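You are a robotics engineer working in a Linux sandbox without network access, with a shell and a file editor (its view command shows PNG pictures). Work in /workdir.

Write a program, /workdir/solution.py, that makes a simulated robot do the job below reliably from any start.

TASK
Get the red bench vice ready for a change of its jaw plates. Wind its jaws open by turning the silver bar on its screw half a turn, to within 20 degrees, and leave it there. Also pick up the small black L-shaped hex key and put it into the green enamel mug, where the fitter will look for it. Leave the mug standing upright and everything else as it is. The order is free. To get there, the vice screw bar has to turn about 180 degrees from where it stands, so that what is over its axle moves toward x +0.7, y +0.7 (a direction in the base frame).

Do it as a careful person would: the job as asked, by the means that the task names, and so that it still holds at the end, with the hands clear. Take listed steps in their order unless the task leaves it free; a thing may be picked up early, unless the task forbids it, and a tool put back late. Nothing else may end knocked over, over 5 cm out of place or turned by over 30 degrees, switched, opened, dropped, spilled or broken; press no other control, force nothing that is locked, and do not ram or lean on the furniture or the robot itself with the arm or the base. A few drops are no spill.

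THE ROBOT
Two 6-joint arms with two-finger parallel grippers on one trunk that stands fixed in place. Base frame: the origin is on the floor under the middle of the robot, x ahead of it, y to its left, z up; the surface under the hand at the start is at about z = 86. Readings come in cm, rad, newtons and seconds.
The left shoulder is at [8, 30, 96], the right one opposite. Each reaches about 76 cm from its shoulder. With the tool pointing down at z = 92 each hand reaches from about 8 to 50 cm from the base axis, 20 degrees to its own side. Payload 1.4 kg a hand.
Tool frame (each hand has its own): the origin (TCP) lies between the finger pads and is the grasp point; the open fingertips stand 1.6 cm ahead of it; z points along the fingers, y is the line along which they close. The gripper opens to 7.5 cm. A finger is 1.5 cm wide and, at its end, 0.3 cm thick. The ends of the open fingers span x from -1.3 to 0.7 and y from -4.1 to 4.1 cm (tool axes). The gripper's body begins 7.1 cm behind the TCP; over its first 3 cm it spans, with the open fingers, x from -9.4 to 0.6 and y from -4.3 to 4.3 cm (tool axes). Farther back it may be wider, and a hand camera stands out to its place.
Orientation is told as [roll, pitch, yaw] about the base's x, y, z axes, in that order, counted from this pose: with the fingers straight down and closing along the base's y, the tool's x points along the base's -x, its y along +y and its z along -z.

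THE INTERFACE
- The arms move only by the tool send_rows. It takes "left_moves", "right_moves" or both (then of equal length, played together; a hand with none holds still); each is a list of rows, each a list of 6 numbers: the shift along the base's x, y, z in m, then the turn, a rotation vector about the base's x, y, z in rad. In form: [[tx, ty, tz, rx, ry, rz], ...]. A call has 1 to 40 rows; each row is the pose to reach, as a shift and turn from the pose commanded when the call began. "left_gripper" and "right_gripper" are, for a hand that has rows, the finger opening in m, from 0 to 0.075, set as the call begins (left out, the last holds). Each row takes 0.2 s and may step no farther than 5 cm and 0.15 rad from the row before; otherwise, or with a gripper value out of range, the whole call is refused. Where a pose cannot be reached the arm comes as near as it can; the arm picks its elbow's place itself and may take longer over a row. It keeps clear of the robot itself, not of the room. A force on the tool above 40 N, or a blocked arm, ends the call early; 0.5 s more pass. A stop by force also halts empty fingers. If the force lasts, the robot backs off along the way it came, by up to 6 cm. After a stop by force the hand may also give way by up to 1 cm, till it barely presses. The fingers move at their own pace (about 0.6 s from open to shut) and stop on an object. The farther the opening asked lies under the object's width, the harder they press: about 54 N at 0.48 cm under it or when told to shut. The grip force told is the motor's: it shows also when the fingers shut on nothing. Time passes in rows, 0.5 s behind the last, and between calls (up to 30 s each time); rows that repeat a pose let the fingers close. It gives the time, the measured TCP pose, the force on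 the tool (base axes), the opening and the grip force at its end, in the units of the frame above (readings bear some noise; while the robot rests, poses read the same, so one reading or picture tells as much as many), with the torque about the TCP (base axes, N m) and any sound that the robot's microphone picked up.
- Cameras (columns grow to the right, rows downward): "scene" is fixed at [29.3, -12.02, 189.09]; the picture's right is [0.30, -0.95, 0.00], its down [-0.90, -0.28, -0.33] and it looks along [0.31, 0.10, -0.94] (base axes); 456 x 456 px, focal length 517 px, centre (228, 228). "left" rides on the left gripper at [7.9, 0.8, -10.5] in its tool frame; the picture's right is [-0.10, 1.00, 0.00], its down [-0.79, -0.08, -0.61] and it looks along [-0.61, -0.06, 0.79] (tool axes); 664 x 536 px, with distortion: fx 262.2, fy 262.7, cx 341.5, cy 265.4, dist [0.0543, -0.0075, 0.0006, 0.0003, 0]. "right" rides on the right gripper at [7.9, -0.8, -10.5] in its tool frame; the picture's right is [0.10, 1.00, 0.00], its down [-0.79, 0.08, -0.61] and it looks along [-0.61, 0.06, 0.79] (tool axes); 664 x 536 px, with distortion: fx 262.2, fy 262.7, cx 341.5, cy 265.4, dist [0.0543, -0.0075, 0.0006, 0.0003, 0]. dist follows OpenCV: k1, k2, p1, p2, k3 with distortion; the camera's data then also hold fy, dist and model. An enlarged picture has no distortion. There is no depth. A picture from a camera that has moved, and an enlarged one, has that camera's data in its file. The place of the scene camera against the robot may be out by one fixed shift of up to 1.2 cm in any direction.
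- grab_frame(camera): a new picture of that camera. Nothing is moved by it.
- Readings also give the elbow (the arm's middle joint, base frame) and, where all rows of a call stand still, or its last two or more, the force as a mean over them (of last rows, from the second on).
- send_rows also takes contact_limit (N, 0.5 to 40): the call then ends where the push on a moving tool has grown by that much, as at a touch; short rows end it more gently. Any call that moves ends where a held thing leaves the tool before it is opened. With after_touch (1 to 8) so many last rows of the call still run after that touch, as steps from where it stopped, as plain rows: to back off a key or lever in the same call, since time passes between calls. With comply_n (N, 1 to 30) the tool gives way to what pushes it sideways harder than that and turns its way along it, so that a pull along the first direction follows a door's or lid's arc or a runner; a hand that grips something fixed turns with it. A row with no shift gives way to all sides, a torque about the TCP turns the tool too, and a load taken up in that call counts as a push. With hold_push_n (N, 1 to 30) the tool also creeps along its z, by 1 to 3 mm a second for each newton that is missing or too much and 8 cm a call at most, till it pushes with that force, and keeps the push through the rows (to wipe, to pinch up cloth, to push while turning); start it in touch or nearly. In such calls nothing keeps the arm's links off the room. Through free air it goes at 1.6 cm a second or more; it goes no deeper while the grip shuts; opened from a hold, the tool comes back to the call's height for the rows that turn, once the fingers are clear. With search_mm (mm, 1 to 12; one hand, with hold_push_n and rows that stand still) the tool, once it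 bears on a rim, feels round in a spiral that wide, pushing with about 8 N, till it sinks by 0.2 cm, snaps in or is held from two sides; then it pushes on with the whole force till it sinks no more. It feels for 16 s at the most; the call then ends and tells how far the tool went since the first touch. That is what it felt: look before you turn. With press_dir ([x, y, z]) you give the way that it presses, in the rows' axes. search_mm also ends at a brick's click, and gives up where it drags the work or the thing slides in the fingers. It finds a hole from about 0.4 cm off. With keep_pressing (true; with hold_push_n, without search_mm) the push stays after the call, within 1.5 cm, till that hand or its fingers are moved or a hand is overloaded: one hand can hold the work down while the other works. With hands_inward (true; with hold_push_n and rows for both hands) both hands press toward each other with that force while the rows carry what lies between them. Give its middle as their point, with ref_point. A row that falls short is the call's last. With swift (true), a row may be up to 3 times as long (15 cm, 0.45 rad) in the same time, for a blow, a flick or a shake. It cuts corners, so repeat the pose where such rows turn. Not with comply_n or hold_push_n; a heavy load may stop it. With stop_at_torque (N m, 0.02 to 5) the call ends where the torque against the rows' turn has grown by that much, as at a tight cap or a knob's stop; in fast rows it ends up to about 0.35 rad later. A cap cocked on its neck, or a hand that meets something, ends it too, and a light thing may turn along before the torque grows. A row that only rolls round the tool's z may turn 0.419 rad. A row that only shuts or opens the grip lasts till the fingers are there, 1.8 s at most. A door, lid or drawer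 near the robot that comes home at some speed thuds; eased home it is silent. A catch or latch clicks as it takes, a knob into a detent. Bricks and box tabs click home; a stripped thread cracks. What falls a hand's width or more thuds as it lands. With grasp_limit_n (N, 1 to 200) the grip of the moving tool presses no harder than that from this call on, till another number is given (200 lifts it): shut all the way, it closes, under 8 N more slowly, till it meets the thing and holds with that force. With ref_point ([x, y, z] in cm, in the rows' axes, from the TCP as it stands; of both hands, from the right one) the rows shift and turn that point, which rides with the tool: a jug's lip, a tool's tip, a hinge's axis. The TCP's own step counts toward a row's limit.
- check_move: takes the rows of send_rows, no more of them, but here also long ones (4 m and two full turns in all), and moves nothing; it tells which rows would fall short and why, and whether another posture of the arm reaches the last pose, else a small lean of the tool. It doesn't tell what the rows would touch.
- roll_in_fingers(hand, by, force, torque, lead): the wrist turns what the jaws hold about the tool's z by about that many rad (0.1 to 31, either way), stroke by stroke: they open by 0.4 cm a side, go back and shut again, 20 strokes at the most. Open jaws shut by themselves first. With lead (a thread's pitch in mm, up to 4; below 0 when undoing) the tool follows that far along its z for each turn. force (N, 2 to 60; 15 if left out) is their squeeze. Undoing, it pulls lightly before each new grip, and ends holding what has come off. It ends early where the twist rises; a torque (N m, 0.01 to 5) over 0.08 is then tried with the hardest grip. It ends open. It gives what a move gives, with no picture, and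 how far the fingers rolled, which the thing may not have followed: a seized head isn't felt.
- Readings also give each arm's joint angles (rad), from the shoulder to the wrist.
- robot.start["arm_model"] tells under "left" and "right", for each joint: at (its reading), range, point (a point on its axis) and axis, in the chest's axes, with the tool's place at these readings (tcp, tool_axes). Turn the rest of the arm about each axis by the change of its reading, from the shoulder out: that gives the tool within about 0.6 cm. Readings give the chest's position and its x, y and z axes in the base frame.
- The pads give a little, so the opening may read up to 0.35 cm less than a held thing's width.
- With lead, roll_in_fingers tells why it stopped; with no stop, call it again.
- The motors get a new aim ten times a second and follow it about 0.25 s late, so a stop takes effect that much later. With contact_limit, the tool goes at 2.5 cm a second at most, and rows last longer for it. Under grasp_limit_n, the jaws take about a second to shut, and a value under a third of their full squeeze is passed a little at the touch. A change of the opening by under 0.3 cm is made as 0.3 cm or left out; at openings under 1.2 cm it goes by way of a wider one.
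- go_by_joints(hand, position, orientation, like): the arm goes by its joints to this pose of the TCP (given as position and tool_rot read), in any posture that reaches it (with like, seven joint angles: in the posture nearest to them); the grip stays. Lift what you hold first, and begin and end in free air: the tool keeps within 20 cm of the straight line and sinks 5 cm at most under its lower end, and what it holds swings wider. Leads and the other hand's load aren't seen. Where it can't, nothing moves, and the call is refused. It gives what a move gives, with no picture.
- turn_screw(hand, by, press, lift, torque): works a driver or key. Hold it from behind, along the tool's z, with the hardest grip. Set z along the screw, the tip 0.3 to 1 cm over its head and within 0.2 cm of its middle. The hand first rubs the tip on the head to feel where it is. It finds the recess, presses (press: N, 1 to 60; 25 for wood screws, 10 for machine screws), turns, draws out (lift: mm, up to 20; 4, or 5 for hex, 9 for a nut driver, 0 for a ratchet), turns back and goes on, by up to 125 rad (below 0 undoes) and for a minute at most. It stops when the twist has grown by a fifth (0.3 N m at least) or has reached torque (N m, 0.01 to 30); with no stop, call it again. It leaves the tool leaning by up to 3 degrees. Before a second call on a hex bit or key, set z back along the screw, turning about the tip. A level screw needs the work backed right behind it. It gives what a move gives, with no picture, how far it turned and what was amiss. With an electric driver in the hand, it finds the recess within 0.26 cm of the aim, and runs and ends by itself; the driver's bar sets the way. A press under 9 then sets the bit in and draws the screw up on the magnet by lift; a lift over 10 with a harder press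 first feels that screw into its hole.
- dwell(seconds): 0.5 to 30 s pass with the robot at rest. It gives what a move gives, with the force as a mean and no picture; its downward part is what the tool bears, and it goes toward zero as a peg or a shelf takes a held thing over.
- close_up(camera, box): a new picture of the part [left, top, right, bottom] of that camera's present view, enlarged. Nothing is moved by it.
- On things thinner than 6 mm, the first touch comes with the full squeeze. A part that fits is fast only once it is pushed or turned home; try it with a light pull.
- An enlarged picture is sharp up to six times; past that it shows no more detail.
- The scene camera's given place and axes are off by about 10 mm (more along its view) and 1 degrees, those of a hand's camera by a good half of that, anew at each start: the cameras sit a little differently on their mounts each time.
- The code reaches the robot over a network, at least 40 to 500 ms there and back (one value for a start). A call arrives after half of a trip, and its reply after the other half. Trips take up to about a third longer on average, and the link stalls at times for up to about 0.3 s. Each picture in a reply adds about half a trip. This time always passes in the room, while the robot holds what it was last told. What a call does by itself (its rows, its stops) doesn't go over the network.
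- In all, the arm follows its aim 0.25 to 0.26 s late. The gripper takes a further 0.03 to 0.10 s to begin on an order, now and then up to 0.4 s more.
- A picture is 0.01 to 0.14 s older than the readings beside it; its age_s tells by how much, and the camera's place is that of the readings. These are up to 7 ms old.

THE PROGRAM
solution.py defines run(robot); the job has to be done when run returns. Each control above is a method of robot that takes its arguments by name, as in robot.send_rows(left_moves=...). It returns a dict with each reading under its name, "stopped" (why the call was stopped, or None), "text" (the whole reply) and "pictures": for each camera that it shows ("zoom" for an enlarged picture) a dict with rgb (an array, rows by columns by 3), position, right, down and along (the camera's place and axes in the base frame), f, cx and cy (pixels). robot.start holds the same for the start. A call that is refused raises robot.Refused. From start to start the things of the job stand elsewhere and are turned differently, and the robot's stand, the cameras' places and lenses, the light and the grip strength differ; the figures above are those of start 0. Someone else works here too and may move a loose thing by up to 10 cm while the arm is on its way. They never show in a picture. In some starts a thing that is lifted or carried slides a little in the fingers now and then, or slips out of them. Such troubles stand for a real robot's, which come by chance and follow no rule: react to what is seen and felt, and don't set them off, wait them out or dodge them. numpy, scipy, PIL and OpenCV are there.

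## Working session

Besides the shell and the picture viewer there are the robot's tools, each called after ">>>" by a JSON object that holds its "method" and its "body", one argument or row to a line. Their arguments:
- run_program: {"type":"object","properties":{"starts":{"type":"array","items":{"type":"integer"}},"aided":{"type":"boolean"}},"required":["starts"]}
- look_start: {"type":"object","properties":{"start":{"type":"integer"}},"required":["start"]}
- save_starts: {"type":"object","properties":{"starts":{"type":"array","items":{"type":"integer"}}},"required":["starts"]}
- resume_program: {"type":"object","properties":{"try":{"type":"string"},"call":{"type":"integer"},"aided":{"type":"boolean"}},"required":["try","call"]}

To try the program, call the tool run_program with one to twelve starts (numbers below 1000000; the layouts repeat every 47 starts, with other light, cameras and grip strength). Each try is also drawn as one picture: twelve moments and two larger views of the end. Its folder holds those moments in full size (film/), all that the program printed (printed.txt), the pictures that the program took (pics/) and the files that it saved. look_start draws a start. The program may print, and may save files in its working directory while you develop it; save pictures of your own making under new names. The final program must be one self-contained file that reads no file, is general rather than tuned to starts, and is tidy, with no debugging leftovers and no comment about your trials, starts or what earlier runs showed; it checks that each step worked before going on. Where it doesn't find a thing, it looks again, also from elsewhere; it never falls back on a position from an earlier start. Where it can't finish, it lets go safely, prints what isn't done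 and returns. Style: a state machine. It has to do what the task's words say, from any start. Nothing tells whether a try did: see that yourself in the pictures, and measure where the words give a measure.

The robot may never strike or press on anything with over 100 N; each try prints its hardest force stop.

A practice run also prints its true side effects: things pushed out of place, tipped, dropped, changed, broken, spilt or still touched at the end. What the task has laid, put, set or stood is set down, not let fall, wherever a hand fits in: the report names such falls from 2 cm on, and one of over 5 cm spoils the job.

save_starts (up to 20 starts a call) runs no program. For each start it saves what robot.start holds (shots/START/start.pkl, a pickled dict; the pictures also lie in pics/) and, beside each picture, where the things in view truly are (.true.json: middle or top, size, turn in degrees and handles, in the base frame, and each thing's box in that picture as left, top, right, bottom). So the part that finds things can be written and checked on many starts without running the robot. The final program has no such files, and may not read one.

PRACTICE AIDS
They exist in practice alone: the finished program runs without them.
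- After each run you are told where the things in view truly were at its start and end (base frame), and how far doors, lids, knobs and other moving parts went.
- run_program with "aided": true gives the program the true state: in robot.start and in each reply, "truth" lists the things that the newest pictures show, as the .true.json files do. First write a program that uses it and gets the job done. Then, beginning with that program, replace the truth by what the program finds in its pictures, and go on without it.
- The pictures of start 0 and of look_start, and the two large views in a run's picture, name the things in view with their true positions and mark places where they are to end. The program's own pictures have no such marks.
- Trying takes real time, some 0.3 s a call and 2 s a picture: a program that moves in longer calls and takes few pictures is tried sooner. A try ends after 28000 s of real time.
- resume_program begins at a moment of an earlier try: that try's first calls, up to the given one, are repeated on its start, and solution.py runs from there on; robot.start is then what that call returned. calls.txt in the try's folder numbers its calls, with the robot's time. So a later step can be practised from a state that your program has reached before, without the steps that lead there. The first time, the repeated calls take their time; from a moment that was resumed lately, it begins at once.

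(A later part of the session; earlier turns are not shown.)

>>> {"method": "run_program", "body": {
  "starts": [175,176,177,178,179,180,181,182,183,184,185,186]
}}

```text
start 175: the program ran to its end; ended at 295 s after 134 calls; force stops 0; side effects: none; picture: runs/052_start175/film.png
truly, at the start (base frame, cm): vice screw bar middle [47.0, 20.0, 90.6], turned to 0.0 degrees (shut 0.0, open 200.0); hex key middle [56.4, -0.9, 87.0], turned -6.0 degrees; mug top [72.0, 3.1, 86.4], turned -120.0 degrees; vice jaw middle [54.5, 20.0, 93.0], slid to 0.0 (shut 0.0, open 8.0); swarf-coated parallel middle [61.5, -53.0, 87.2], turned -94.0 degrees; hardness sample middle [56.4, -1.0, 86.7], turned 0.0 degrees; shop rag middle [74.5, -17.0, 86.3], its own corners [[69.0, -25.4, 86.1], [69.6, -25.4, 86.3], [69.6, -25.1, 86.4], [69.1, -24.7, 86.6]], 27% lying open; swarf-coated parallel middle [68.5, -53.0, 87.2], turned -86.0 degrees
truly, at the end (base frame, cm): vice screw bar middle [46.7, 20.0, 90.6], turned to 177.5 degrees (shut 0.0, open 200.0); hex key middle [73.5, 3.8, 91.0], turned 177.0 degrees; mug top [72.0, 3.2, 86.4], turned -120.0 degrees; vice jaw middle [54.2, 20.0, 93.0], slid to 0.3 (shut 0.0, open 8.0); hardness sample middle [56.4, -1.0, 86.7], turned 0.0 degrees; swarf-coated parallel middle [61.5, -53.0, 87.2], turned -94.0 degrees
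truly, parts that move: vice screw bar turns from 0 (shut) to 200 (open) degrees: 0 at the start, 0 to 177.5 on the way, 177.5 at the end; vice jaw slides from 0 (shut) to 80 (open) mm: 0 at the start, 0 to 3 on the way, 3 at the end; drills drawer slides from 0 (shut) to 416 (open) mm: 0 at the start, 0 to 0 on the way, 0 at the end
GRASP_KEY: the key is not where it was seen before
Done: the key is in the mug and the bar has turned 180 degrees.

start 176: the program ran to its end; ended at 203 s after 118 calls; force stops 0; side effects: none; picture: runs/052_start176/film.png
truly, at the start (base frame, cm): vice screw bar middle [50.0, -13.0, 90.6], turned to 0.0 degrees (shut 0.0, open 200.0); hex key middle [70.9, 8.6, 87.0], turned 84.0 degrees; mug top [51.5, 23.2, 86.4], turned -170.0 degrees; hardened punch middle [50.0, 34.6, 88.5], turned 90.0 degrees; enamel mug middle [50.0, 22.9, 90.0], turned -170.0 degrees; vice jaw middle [50.0, -5.5, 93.0], slid to 0.0 (shut 0.0, open 8.0)
truly, at the end (base frame, cm): vice screw bar middle [50.0, -13.3, 90.6], turned to 184.8 degrees (shut 0.0, open 200.0); hex key middle [51.9, 24.1, 90.6], turned -154.0 degrees; mug top [51.5, 23.2, 86.4], turned -170.0 degrees; hardened punch middle [50.0, 34.6, 88.5], turned 90.0 degrees; enamel mug middle [50.0, 23.0, 90.0], turned -170.0 degrees; vice jaw middle [50.0, -5.9, 93.0], slid to 0.31 (shut 0.0, open 8.0)
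truly, parts that move: vice screw bar turns from 0 (shut) to 200 (open) degrees: 0 at the start, 0 to 184.8 on the way, 184.8 at the end; vice jaw slides from 0 (shut) to 80 (open) mm: 0 at the start, 0 to 3.1 on the way, 3.1 at the end; drills drawer slides from 0 (shut) to 416 (open) mm: 0 at the start, 0 to 0 on the way, 0 at the end
Done: the key is in the mug and the bar has turned 179 degrees.

start 177: the program ran to its end; ended at 200 s after 118 calls; force stops 0; side effects: none; picture: runs/052_start177/film.png
truly, at the start (base frame, cm): vice screw bar middle [50.0, -13.0, 90.6], turned to 0.0 degrees (shut 0.0, open 200.0); hex key middle [62.2, 4.0, 87.0], turned 84.0 degrees; mug top [48.7, 12.6, 86.4], turned -19.0 degrees; hardened punch middle [41.3, 30.0, 88.5], turned 90.0 degrees; enamel mug middle [50.1, 12.1, 90.0], turned -19.0 degrees; vice jaw middle [50.0, -5.5, 93.0], slid to 0.0 (shut 0.0, open 8.0); hardness sample middle [62.3, 4.0, 86.7], turned 90.0 degrees; drills drawer middle [70.0, 11.8, 73.1], slid to 0.0 (shut 0.0, open 41.6)
truly, at the end (base frame, cm): vice screw bar middle [50.0, -13.3, 90.6], turned to 181.0 degrees (shut 0.0, open 200.0); hex key middle [47.8, 12.5, 90.4], turned 55.0 degrees; mug top [48.7, 12.6, 86.4], turned -19.0 degrees; hardened punch middle [41.3, 30.0, 88.5], turned 90.0 degrees; enamel mug middle [50.1, 12.1, 90.0], turned -19.0 degrees; vice jaw middle [50.0, -5.8, 93.0], slid to 0.3 (shut 0.0, open 8.0)
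truly, parts that move: vice screw bar turns from 0 (shut) to 200 (open) degrees: 0 at the start, 0 to 181 on the way, 181 at the end; vice jaw slides from 0 (shut) to 80 (open) mm: 0 at the start, 0 to 3 on the way, 3 at the end; drills drawer slides from 0 (shut) to 416 (open) mm: 0 at the start, 0 to 0 on the way, 0 at the end
Done: the key is in the mug and the bar has turned 180 degrees.

start 178: the program ran to its end; ended at 284 s after 116 calls; force stops 0; side effects: none; picture: runs/052_start178/film.png
truly, at the start (base frame, cm): vice screw bar middle [40.3, -19.1, 90.6], turned to 0.0 degrees (shut 0.0, open 200.0); hex key middle [40.5, -42.9, 87.0], turned -51.0 degrees; mug top [63.9, -52.8, 86.4], turned -99.0 degrees; hardness sample middle [40.4, -43.0, 86.7], turned -45.0 degrees; vice jaw middle [45.6, -24.4, 93.0], slid to 0.0 (shut 0.0, open 8.0); drills drawer middle [43.7, -50.7, 73.1], slid to 0.0 (shut 0.0, open 41.6); shop rag middle [33.6, -64.7, 86.3], its own corners [[23.7, -66.7, 86.1], [24.2, -67.1, 86.3], [24.4, -66.9, 86.4], [24.3, -66.3, 86.6]], 27% lying open; enamel mug middle [63.6, -54.3, 90.0], turned -99.0 degrees
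truly, at the end (base frame, cm): vice screw bar middle [40.1, -18.9, 90.6], turned to 178.6 degrees (shut 0.0, open 200.0); hex key middle [64.6, -50.6, 91.1], turned -54.0 degrees; mug top [63.8, -52.8, 86.4], turned -99.0 degrees; vice jaw middle [45.4, -24.2, 93.0], slid to 0.3 (shut 0.0, open 8.0); hardness sample middle [40.4, -43.0, 86.7], turned -45.0 degrees; shop rag middle [33.6, -64.7, 86.3], its own corners [[23.7, -66.7, 86.1], [24.2, -67.1, 86.3], [24.4, -66.9, 86.4], [24.3, -66.3, 86.6]], 27% lying open; drills drawer middle [43.7, -50.7, 73.1], slid to 0.0 (shut 0.0, open 41.6)
truly, parts that move: vice screw bar turns from 0 (shut) to 200 (open) degrees: 0 at the start, 0 to 178.6 on the way, 178.6 at the end; vice jaw slides from 0 (shut) to 80 (open) mm: 0 at the start, 0 to 3 on the way, 3 at the end; drills drawer slides from 0 (shut) to 416 (open) mm: 0 at the start, 0 to 0 on the way, 0 at the end
Done: the key is in the mug and the bar has turned 178 degrees.

start 179: the program ran to its end; ended at 222 s after 114 calls; force stops 0; side effects: none; picture: runs/052_start179/film.png
truly, at the start (base frame, cm): vice screw bar middle [36.8, -22.6, 90.6], turned to 0.0 degrees (shut 0.0, open 200.0); hex key middle [37.9, -45.6, 87.0], turned -51.0 degrees; mug top [59.2, -54.9, 86.4], turned -170.0 degrees; hardness sample middle [37.8, -45.6, 86.7], turned -45.0 degrees; vice jaw middle [42.0, -27.9, 93.0], slid to 0.0 (shut 0.0, open 8.0); shop rag middle [30.0, -68.3, 86.3], its own corners [[20.2, -70.3, 86.1], [20.6, -70.7, 86.3], [20.8, -70.5, 86.4], [20.7, -69.8, 86.6]], 27% lying open; drills drawer middle [40.1, -54.3, 73.1], slid to 0.0 (shut 0.0, open 41.6); enamel mug middle [57.7, -55.2, 90.0], turned -170.0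 degrees
truly, at the end (base frame, cm): vice screw bar middle [36.5, -22.4, 90.6], turned to 177.7 degrees (shut 0.0, open 200.0); hex key middle [58.4, -55.1, 90.6], turned -22.0 degrees; mug top [59.2, -54.9, 86.4], turned -170.0 degrees; vice jaw middle [41.8, -27.7, 93.0], slid to 0.3 (shut 0.0, open 8.0); hardness sample middle [37.8, -45.6, 86.7], turned -45.0 degrees; drills drawer middle [40.1, -54.3, 73.1], slid to 0.0 (shut 0.0, open 41.6); shop rag middle [30.0, -68.3, 86.3], its own corners [[20.2, -70.3, 86.1], [20.6, -70.7, 86.3], [20.8, -70.5, 86.4], [20.7, -69.8, 86.6]], 27% lying open; enamel mug middle [57.7, -55.2, 90.0], turned -170.0 degrees
truly, parts that move: vice screw bar turns from 0 (shut) to 200 (open) degrees: 0 at the start, 0 to 177.7 on the way, 177.7 at the end; vice jaw slides from 0 (shut) to 80 (open) mm: 0 at the start, 0 to 3 on the way, 3 at the end; drills drawer slides from 0 (shut) to 416 (open) mm: 0 at the start, 0 to 0 on the way, 0 at the end
Done: the key is in the mug and the bar has turned 179 degrees.

start 180: the program ran to its end; ended at 240 s after 124 calls; force stops 0; side effects: none; picture: runs/052_start180/film.png
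truly, at the start (base frame, cm): vice screw bar middle [50.0, -13.0, 90.6], turned to 0.0 degrees (shut 0.0, open 200.0); hex key middle [70.9, 11.5, 87.0], turned 84.0 degrees; hardened punch middle [50.0, 37.5, 88.5], turned 90.0 degrees; vice jaw middle [50.0, -5.5, 93.0], slid to 0.0 (shut 0.0, open 8.0); hardness sample middle [71.0, 11.5, 86.7], turned 90.0 degrees; enamel mug middle [76.3, 28.4, 90.0], turned -168.0 degrees; drills drawer middle [70.0, 11.8, 73.1], slid to 0.0 (shut 0.0, open 41.6)
truly, at the end (base frame, cm): vice screw bar middle [50.0, -13.3, 90.6], turned to 182.9 degrees (shut 0.0, open 200.0); hex key middle [77.1, 28.5, 90.1], turned -56.0 degrees; mug top [77.9, 28.7, 86.4], turned -169.0 degrees; hardened punch middle [50.0, 37.5, 88.5], turned 90.0 degrees; vice jaw middle [50.0, -5.8, 93.0], slid to 0.3 (shut 0.0, open 8.0)
truly, parts that move: vice screw bar turns from 0 (shut) to 200 (open) degrees: 0 at the start, 0 to 182.9 on the way, 182.9 at the end; vice jaw slides from 0 (shut) to 80 (open) mm: 0 at the start, 0 to 3 on the way, 3 at the end; drills drawer slides from 0 (shut) to 416 (open) mm: 0 at the start, 0 to 0 on the way, 0 at the end
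Done: the key is in the mug and the bar has turned 178 degrees.

start 181: the program ran to its end; ended at 305 s after 145 calls; force stops 0; side effects: none; picture: runs/052_start181/film.png
truly, at the start (base frame, cm): vice screw bar middle [37.0, 15.0, 90.6], turned to 0.0 degrees (shut 0.0, open 200.0); hex key middle [50.4, -5.9, 87.0], turned -6.0 degrees; mug top [61.4, 9.8, 86.4], turned -26.0 degrees; vice jaw middle [44.5, 15.0, 93.0], slid to 0.0 (shut 0.0, open 8.0); shop rag middle [64.5, -22.0, 86.3], its own corners [[59.0, -30.4, 86.1], [59.6, -30.4, 86.3], [59.6, -30.1, 86.4], [59.1, -29.7, 86.6]], 27% lying open; hardness sample middle [50.4, -6.0, 86.7], turned 0.0 degrees; enamel mug middle [62.7, 9.1, 90.0], turned -26.0 degrees; swarf-coated parallel middle [51.5, -58.0, 87.2], turned -94.0 degrees; swarf-coated parallel middle [58.5, -58.0, 87.2], turned -86.0 degrees; drills drawer middle [61.8, -5.0, 73.1], slid to 0.0 (shut 0.0, open 41.6); hardened punch middle [76.4, 15.0, 88.5], turned 0.0 degrees
truly, at the end (base frame, cm): vice screw bar middle [36.7, 15.0, 90.6], turned to 179.1 degrees (shut 0.0, open 200.0); hex key middle [61.9, 11.5, 90.4], turned -156.0 degrees; mug top [61.4, 9.8, 86.4], turned -26.0 degrees; vice jaw middle [44.2, 15.0, 93.0], slid to 0.3 (shut 0.0, open 8.0); hardness sample middle [50.4, -6.0, 86.7], turned 0.0 degrees; swarf-coated parallel middle [51.5, -58.0, 87.2], turned -94.0 degrees; shop rag middle [64.5, -22.0, 86.3], its own corners [[59.0, -30.4, 86.1], [59.6, -30.4, 86.3], [59.6, -30.1, 86.4], [59.1, -29.7, 86.6]], 27% lying open; enamel mug middle [62.8, 9.1, 90.0], turned -26.0 degrees
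truly, parts that move: vice screw bar turns from 0 (shut) to 200 (open) degrees: 0 at the start, 0 to 179.1 on the way, 179.1 at the end; vice jaw slides from 0 (shut) to 80 (open) mm: 0 at the start, 0 to 3 on the way, 3 at the end; drills drawer slides from 0 (shut) to 416 (open) mm: 0 at the start, 0 to 0 on the way, 0 at the end
GRASP_KEY: the key is not where it was seen before
Done: the key is in the mug and the bar has turned 179 degrees.

start 182: the program ran to its end; ended at 220 s after 114 calls; force stops 0; side effects: none; picture: runs/052_start182/film.png
truly, at the start (base frame, cm): vice screw bar middle [52.0, 5.0, 90.6], turned to 0.0 degrees (shut 0.0, open 200.0); hex key middle [63.9, -15.9, 87.0], turned -6.0 degrees; mug top [78.8, -5.9, 86.4], turned -97.0 degrees; hardness sample middle [63.9, -16.0, 86.7], turned 0.0 degrees; vice jaw middle [59.5, 5.0, 93.0], slid to 0.0 (shut 0.0, open 8.0); shop rag middle [79.5, -32.0, 86.3], its own corners [[74.0, -40.4, 86.1], [74.6, -40.4, 86.3], [74.6, -40.1, 86.4], [74.1, -39.7, 86.6]], 27% lying open; drills drawer middle [76.8, -15.0, 73.1], slid to 0.0 (shut 0.0, open 41.6)
truly, at the end (base frame, cm): vice screw bar middle [51.7, 5.0, 90.6], turned to 177.6 degrees (shut 0.0, open 200.0); hex key middle [79.4, -5.8, 90.0], turned 128.0 degrees; mug top [78.8, -5.9, 86.4], turned -97.0 degrees; vice jaw middle [59.2, 5.0, 93.0], slid to 0.3 (shut 0.0, open 8.0); hardness sample middle [63.9, -16.0, 86.7], turned 0.0 degrees
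truly, parts that move: vice screw bar turns from 0 (shut) to 200 (open) degrees: 0 at the start, 0 to 177.6 on the way, 177.6 at the end; vice jaw slides from 0 (shut) to 80 (open) mm: 0 at the start, 0 to 3 on the way, 3 at the end; drills drawer slides from 0 (shut) to 416 (open) mm: 0 at the start, 0 to 0 on the way, 0 at the end
Done: the key is in the mug and the bar has turned 180 degrees.

start 183: the program ran to its end; ended at 232 s after 111 calls; force stops 0; side effects: none; picture: runs/052_start183/film.png
truly, at the start (base frame, cm): vice screw bar middle [61.5, 2.1, 90.6], turned to 0.0 degrees (shut 0.0, open 200.0); hex key middle [62.4, -21.0, 87.0], turned -51.0 degrees; mug top [78.8, -28.8, 86.4], turned 67.0 degrees; shop rag middle [54.8, -43.5, 86.3], its own corners [[44.9, -45.5, 86.1], [45.4, -45.9, 86.3], [45.6, -45.7, 86.4], [45.5, -45.1, 86.6]], 27% lying open; hardness sample middle [62.4, -21.1, 86.7], turned -45.0 degrees; drills drawer middle [64.9, -29.5, 73.1], slid to 0.0 (shut 0.0, open 41.6); swarf-coated parallel middle [20.2, -59.8, 87.2], turned -139.0 degrees; swarf-coated parallel middle [25.1, -64.7, 87.2], turned -131.0 degrees; vice jaw middle [66.8, -3.2, 93.0], slid to 0.0 (shut 0.0, open 8.0); enamel mug middle [79.4, -27.4, 90.0], turned 67.0 degrees
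truly, at the end (base frame, cm): vice screw bar middle [61.3, 2.3, 90.6], turned to 181.5 degrees (shut 0.0, open 200.0); hex key middle [78.1, -29.6, 90.5], turned 29.0 degrees; mug top [78.8, -28.8, 86.4], turned 67.0 degrees; swarf-coated parallel middle [20.2, -59.8, 87.2], turned -139.0 degrees; shop rag middle [54.8, -43.5, 86.3], its own corners [[44.9, -45.5, 86.1], [45.4, -45.9, 86.3], [45.6, -45.7, 86.4], [45.5, -45.1, 86.6]], 27% lying open; swarf-coated parallel middle [25.1, -64.7, 87.2], turned -131.0 degrees; hardness sample middle [62.4, -21.1, 86.7], turned -45.0 degrees
truly, parts that move: vice screw bar turns from 0 (shut) to 200 (open) degrees: 0 at the start, 0 to 181.5 on the way, 181.5 at the end; drills drawer slides from 0 (shut) to 416 (open) mm: 0 at the start, 0 to 0 on the way, 0 at the end; vice jaw slides from 0 (shut) to 80 (open) mm: 0 at the start, 0 to 3 on the way, 3 at the end
Done: the key is in the mug and the bar has turned 183 degrees.

start 184: the program ran to its end; ended at 279 s after 112 calls; force stops 0; side effects: none; picture: runs/052_start184/film.png
truly, at the start (base frame, cm): vice screw bar middle [42.0, 15.0, 90.6], turned to 0.0 degrees (shut 0.0, open 200.0); hex key middle [51.3, -5.9, 87.0], turned -6.0 degrees; mug top [65.7, -3.0, 86.4], turned -18.0 degrees; vice jaw middle [49.5, 15.0, 93.0], slid to 0.0 (shut 0.0, open 8.0); hardness sample middle [51.3, -6.0, 86.7], turned 0.0 degrees; shop rag middle [69.5, -22.0, 86.3], its own corners [[64.0, -30.4, 86.1], [64.6, -30.4, 86.3], [64.6, -30.1, 86.4], [64.1, -29.7, 86.6]], 27% lying open; swarf-coated parallel middle [56.5, -58.0, 87.2], turned -94.0 degrees; swarf-coated parallel middle [63.5, -58.0, 87.2], turned -86.0 degrees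; enamel mug middle [67.1, -3.5, 90.0], turned -18.0 degrees; drills drawer middle [66.8, -5.0, 73.1], slid to 0.0 (shut 0.0, open 41.6); hardened punch middle [77.3, 15.0, 88.5], turned 0.0 degrees
truly, at the end (base frame, cm): vice screw bar middle [41.7, 15.0, 90.6], turned to 176.0 degrees (shut 0.0, open 200.0); hex key middle [64.6, -1.2, 91.1], turned -67.0 degrees; mug top [65.7, -3.0, 86.4], turned -18.0 degrees; vice jaw middle [49.2, 15.0, 93.0], slid to 0.29 (shut 0.0, open 8.0); hardness sample middle [51.3, -6.0, 86.7], turned 0.0 degrees; swarf-coated parallel middle [56.5, -58.0, 87.2], turned -94.0 degrees
truly, parts that move: vice screw bar turns from 0 (shut) to 200 (open) degrees: 0 at the start, 0 to 176 on the way, 176 at the end; vice jaw slides from 0 (shut) to 80 (open) mm: 0 at the start, 0 to 2.9 on the way, 2.9 at the end; drills drawer slides from 0 (shut) to 416 (open) mm: 0 at the start, 0 to 0 on the way, 0 at the end
Done: the key is in the mug and the bar has turned 175 degrees.

start 185: the program ran to its end; ended at 382 s after 232 calls; force stops 0; side effects: none; picture: runs/052_start185/film.png
truly, at the start (base frame, cm): vice screw bar middle [50.0, -13.0, 90.6], turned to 0.0 degrees (shut 0.0, open 200.0); hex key middle [65.0, 4.0, 87.0], turned 84.0 degrees; mug top [53.9, 30.7, 86.4], turned 21.0 degrees; hardened punch middle [44.1, 30.0, 88.5], turned 90.0 degrees; enamel mug middle [55.3, 31.2, 90.0], turned 21.0 degrees; vice jaw middle [50.0, -5.5, 93.0], slid to 0.0 (shut 0.0, open 8.0); hardness sample middle [65.1, 4.0, 86.7], turned 90.0 degrees; drills drawer middle [70.0, 11.8, 73.1], slid to 0.0 (shut 0.0, open 41.6)
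truly, at the end (base frame, cm): vice screw bar middle [50.0, -13.3, 90.6], turned to 181.7 degrees (shut 0.0, open 200.0); hex key middle [54.5, 31.2, 90.4], turned -86.0 degrees; mug top [53.9, 30.7, 86.4], turned 21.0 degrees; hardened punch middle [44.1, 30.0, 88.5], turned 90.0 degrees; enamel mug middle [55.3, 31.2, 90.0], turned 21.0 degrees; vice jaw middle [50.0, -5.8, 93.0], slid to 0.3 (shut 0.0, open 8.0)
truly, parts that move: vice screw bar turns from 0 (shut) to 200 (open) degrees: 0 at the start, 0 to 181.7 on the way, 181.7 at the end; vice jaw slides from 0 (shut) to 80 (open) mm: 0 at the start, 0 to 3 on the way, 3 at the end; drills drawer slides from 0 (shut) to 416 (open) mm: 0 at the start, 0 to 0 on the way, 0 at the end
APPROACH_KEY: the key is not where it was seen before
CARRY_KEY: the left arm was stopped: stopped in row 3 (left hand): the held thing left the tool; the commanded pose is now the measured one
RECOVER: the key is not in the fingers
GRASP_KEY: the left arm was stopped: stopped in row 5 (left hand): the held thing left the tool; the commanded pose is now the measured one
RECOVER: the key is not in the fingers
Done: the key is in the mug and the bar has turned 180 degrees.

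start 186: the program ran to its end; ended at 258 s after 131 calls; force stops 0; side effects: none; picture: runs/052_start186/film.png
truly, at the start (base frame, cm): vice screw bar middle [61.5, 2.1, 90.6], turned to 0.0 degrees (shut 0.0, open 200.0); hex key middle [55.4, -21.4, 87.0], turned -51.0 degrees; hardness sample middle [55.4, -21.4, 86.7], turned -45.0 degrees; shop rag middle [54.8, -43.5, 86.3], its own corners [[44.9, -45.5, 86.1], [45.4, -45.9, 86.3], [45.6, -45.7, 86.4], [45.5, -45.1, 86.6]], 27% lying open; drills drawer middle [64.9, -29.5, 73.1], slid to 0.0 (shut 0.0, open 41.6); enamel mug middle [74.9, -39.0, 90.0], turned 123.0 degrees; vice jaw middle [66.8, -3.2, 93.0], slid to 0.0 (shut 0.0, open 8.0)
truly, at the end (base frame, cm): vice screw bar middle [61.3, 2.3, 90.6], turned to 179.4 degrees (shut 0.0, open 200.0); hex key middle [77.7, -40.4, 90.8], turned 154.0 degrees; swarf-coated parallel middle [20.2, -59.8, 87.2], turned -139.0 degrees; hardness sample middle [55.4, -21.4, 86.7], turned -45.0 degrees; shop rag middle [54.8, -43.5, 86.3], its own corners [[44.9, -45.5, 86.1], [45.4, -45.9, 86.3], [45.6, -45.7, 86.4], [45.5, -45.1, 86.6]], 27% lying open; swarf-coated parallel middle [25.1, -64.7, 87.2], turned -131.0 degrees
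truly, parts that move: vice screw bar turns from 0 (shut) to 200 (open) degrees: 0 at the start, 0 to 179.4 on the way, 179.4 at the end; drills drawer slides from 0 (shut) to 416 (open) mm: 0 at the start, 0 to 0 on the way, 0 at the end; vice jaw slides from 0 (shut) to 80 (open) mm: 0 at the start, 0 to 3 on the way, 3 at the end
APPROACH_KEY: the key is not where it was seen before
Done: the key is in the mug and the bar has turned 180 degrees.
```

```bash
cd /workdir && cat dev/mk.sh && cat dev/lint.py && wc -l src/* && dev/mk.sh final
```

```text
#!/bin/sh
cd /workdir; if [ "$1" = final ]; then cat src/[a-y]_*.py > solution.py; else cat src/[a-y]_*.py dev/dbg.py $1 > solution.py; fi; python3 -c "import solution" && wc -l solution.py; rm -rf __pycache__
python3 dev/lint.py
import ast,builtins,re,sys,glob
src=''.join(open(f).read() for f in sorted(glob.glob('/workdir/src/[a-y]_*.py')))
t=ast.parse(src)
import numpy as np,cv2,scipy.ndimage,collections
from scipy.spatial.transform import Rotation
defs={n.name for n in ast.walk(t) if isinstance(n,(ast.FunctionDef,ast.ClassDef))}
stores={n.id for n in ast.walk(t) if isinstance(n,ast.Name) and isinstance(n.ctx,ast.Store)}
args={n.arg for n in ast.walk(t) if isinstance(n,ast.arg)}|{n.name for n in ast.walk(t) if isinstance(n,ast.ExceptHandler)}
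imps={(a.asname or a.name) for n in ast.walk(t) if isinstance(n,(ast.Import,ast.ImportFrom)) for a in n.names}
loads={n.id for n in ast.walk(t) if isinstance(n,ast.Name) and isinstance(n.ctx,ast.Load)}
ast_={n.attr for n in ast.walk(t) if isinstance(n,ast.Attribute) and isinstance(n.ctx,ast.Store)}
al={n.attr for n in ast.walk(t) if isinstance(n,ast.Attribute) and isinstance(n.ctx,ast.Load)}
fields={x.id for c in t.body if isinstance(c,ast.ClassDef) for n in c.body if isinstance(n,(ast.AnnAssign,ast.Assign)) for x in ast.walk(n) if isinstance(x,ast.Name) and isinstance(x.ctx,ast.Store)}
ext=set().union(*[dir(o) for o in (np,np.ndarray,np.linalg,np.random,np.random.Generator,cv2,scipy.ndimage,Rotation,list,dict,str,collections.Counter)])|{'Refused','start','send_rows','grab_frame','close_up','dwell','x'}
top={x.id for n in t.body if isinstance(n,ast.Assign) for tg in n.targets for x in ast.walk(tg) if isinstance(x,ast.Name)}
for k,v in (('undefined',loads-defs-stores-args-imps-set(dir(builtins))),('undefined attrs',al-ast_-defs-fields-ext),('unused',{n for n in (defs|top|imps|ast_|fields)-loads-al if n.upper() not in fields or n.isupper()}-{'__init__','__matmul__','__getitem__'})):
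    if v:print(k,sorted(v))
print('long lines',sum(len(l)>120 for l in src.split('\n')))
    94 src/a_head.py
   274 src/b_kin.py
   150 src/c_world.py
    82 src/d_barplan.py
   351 src/e_keyplan.py
   305 src/f_vision.py
    59 src/g_shapes.py
   176 src/h_scene.py
   105 src/i_cameras.py
   508 src/j_job.py
  2104 total
2104 solution.py
long lines 29
```

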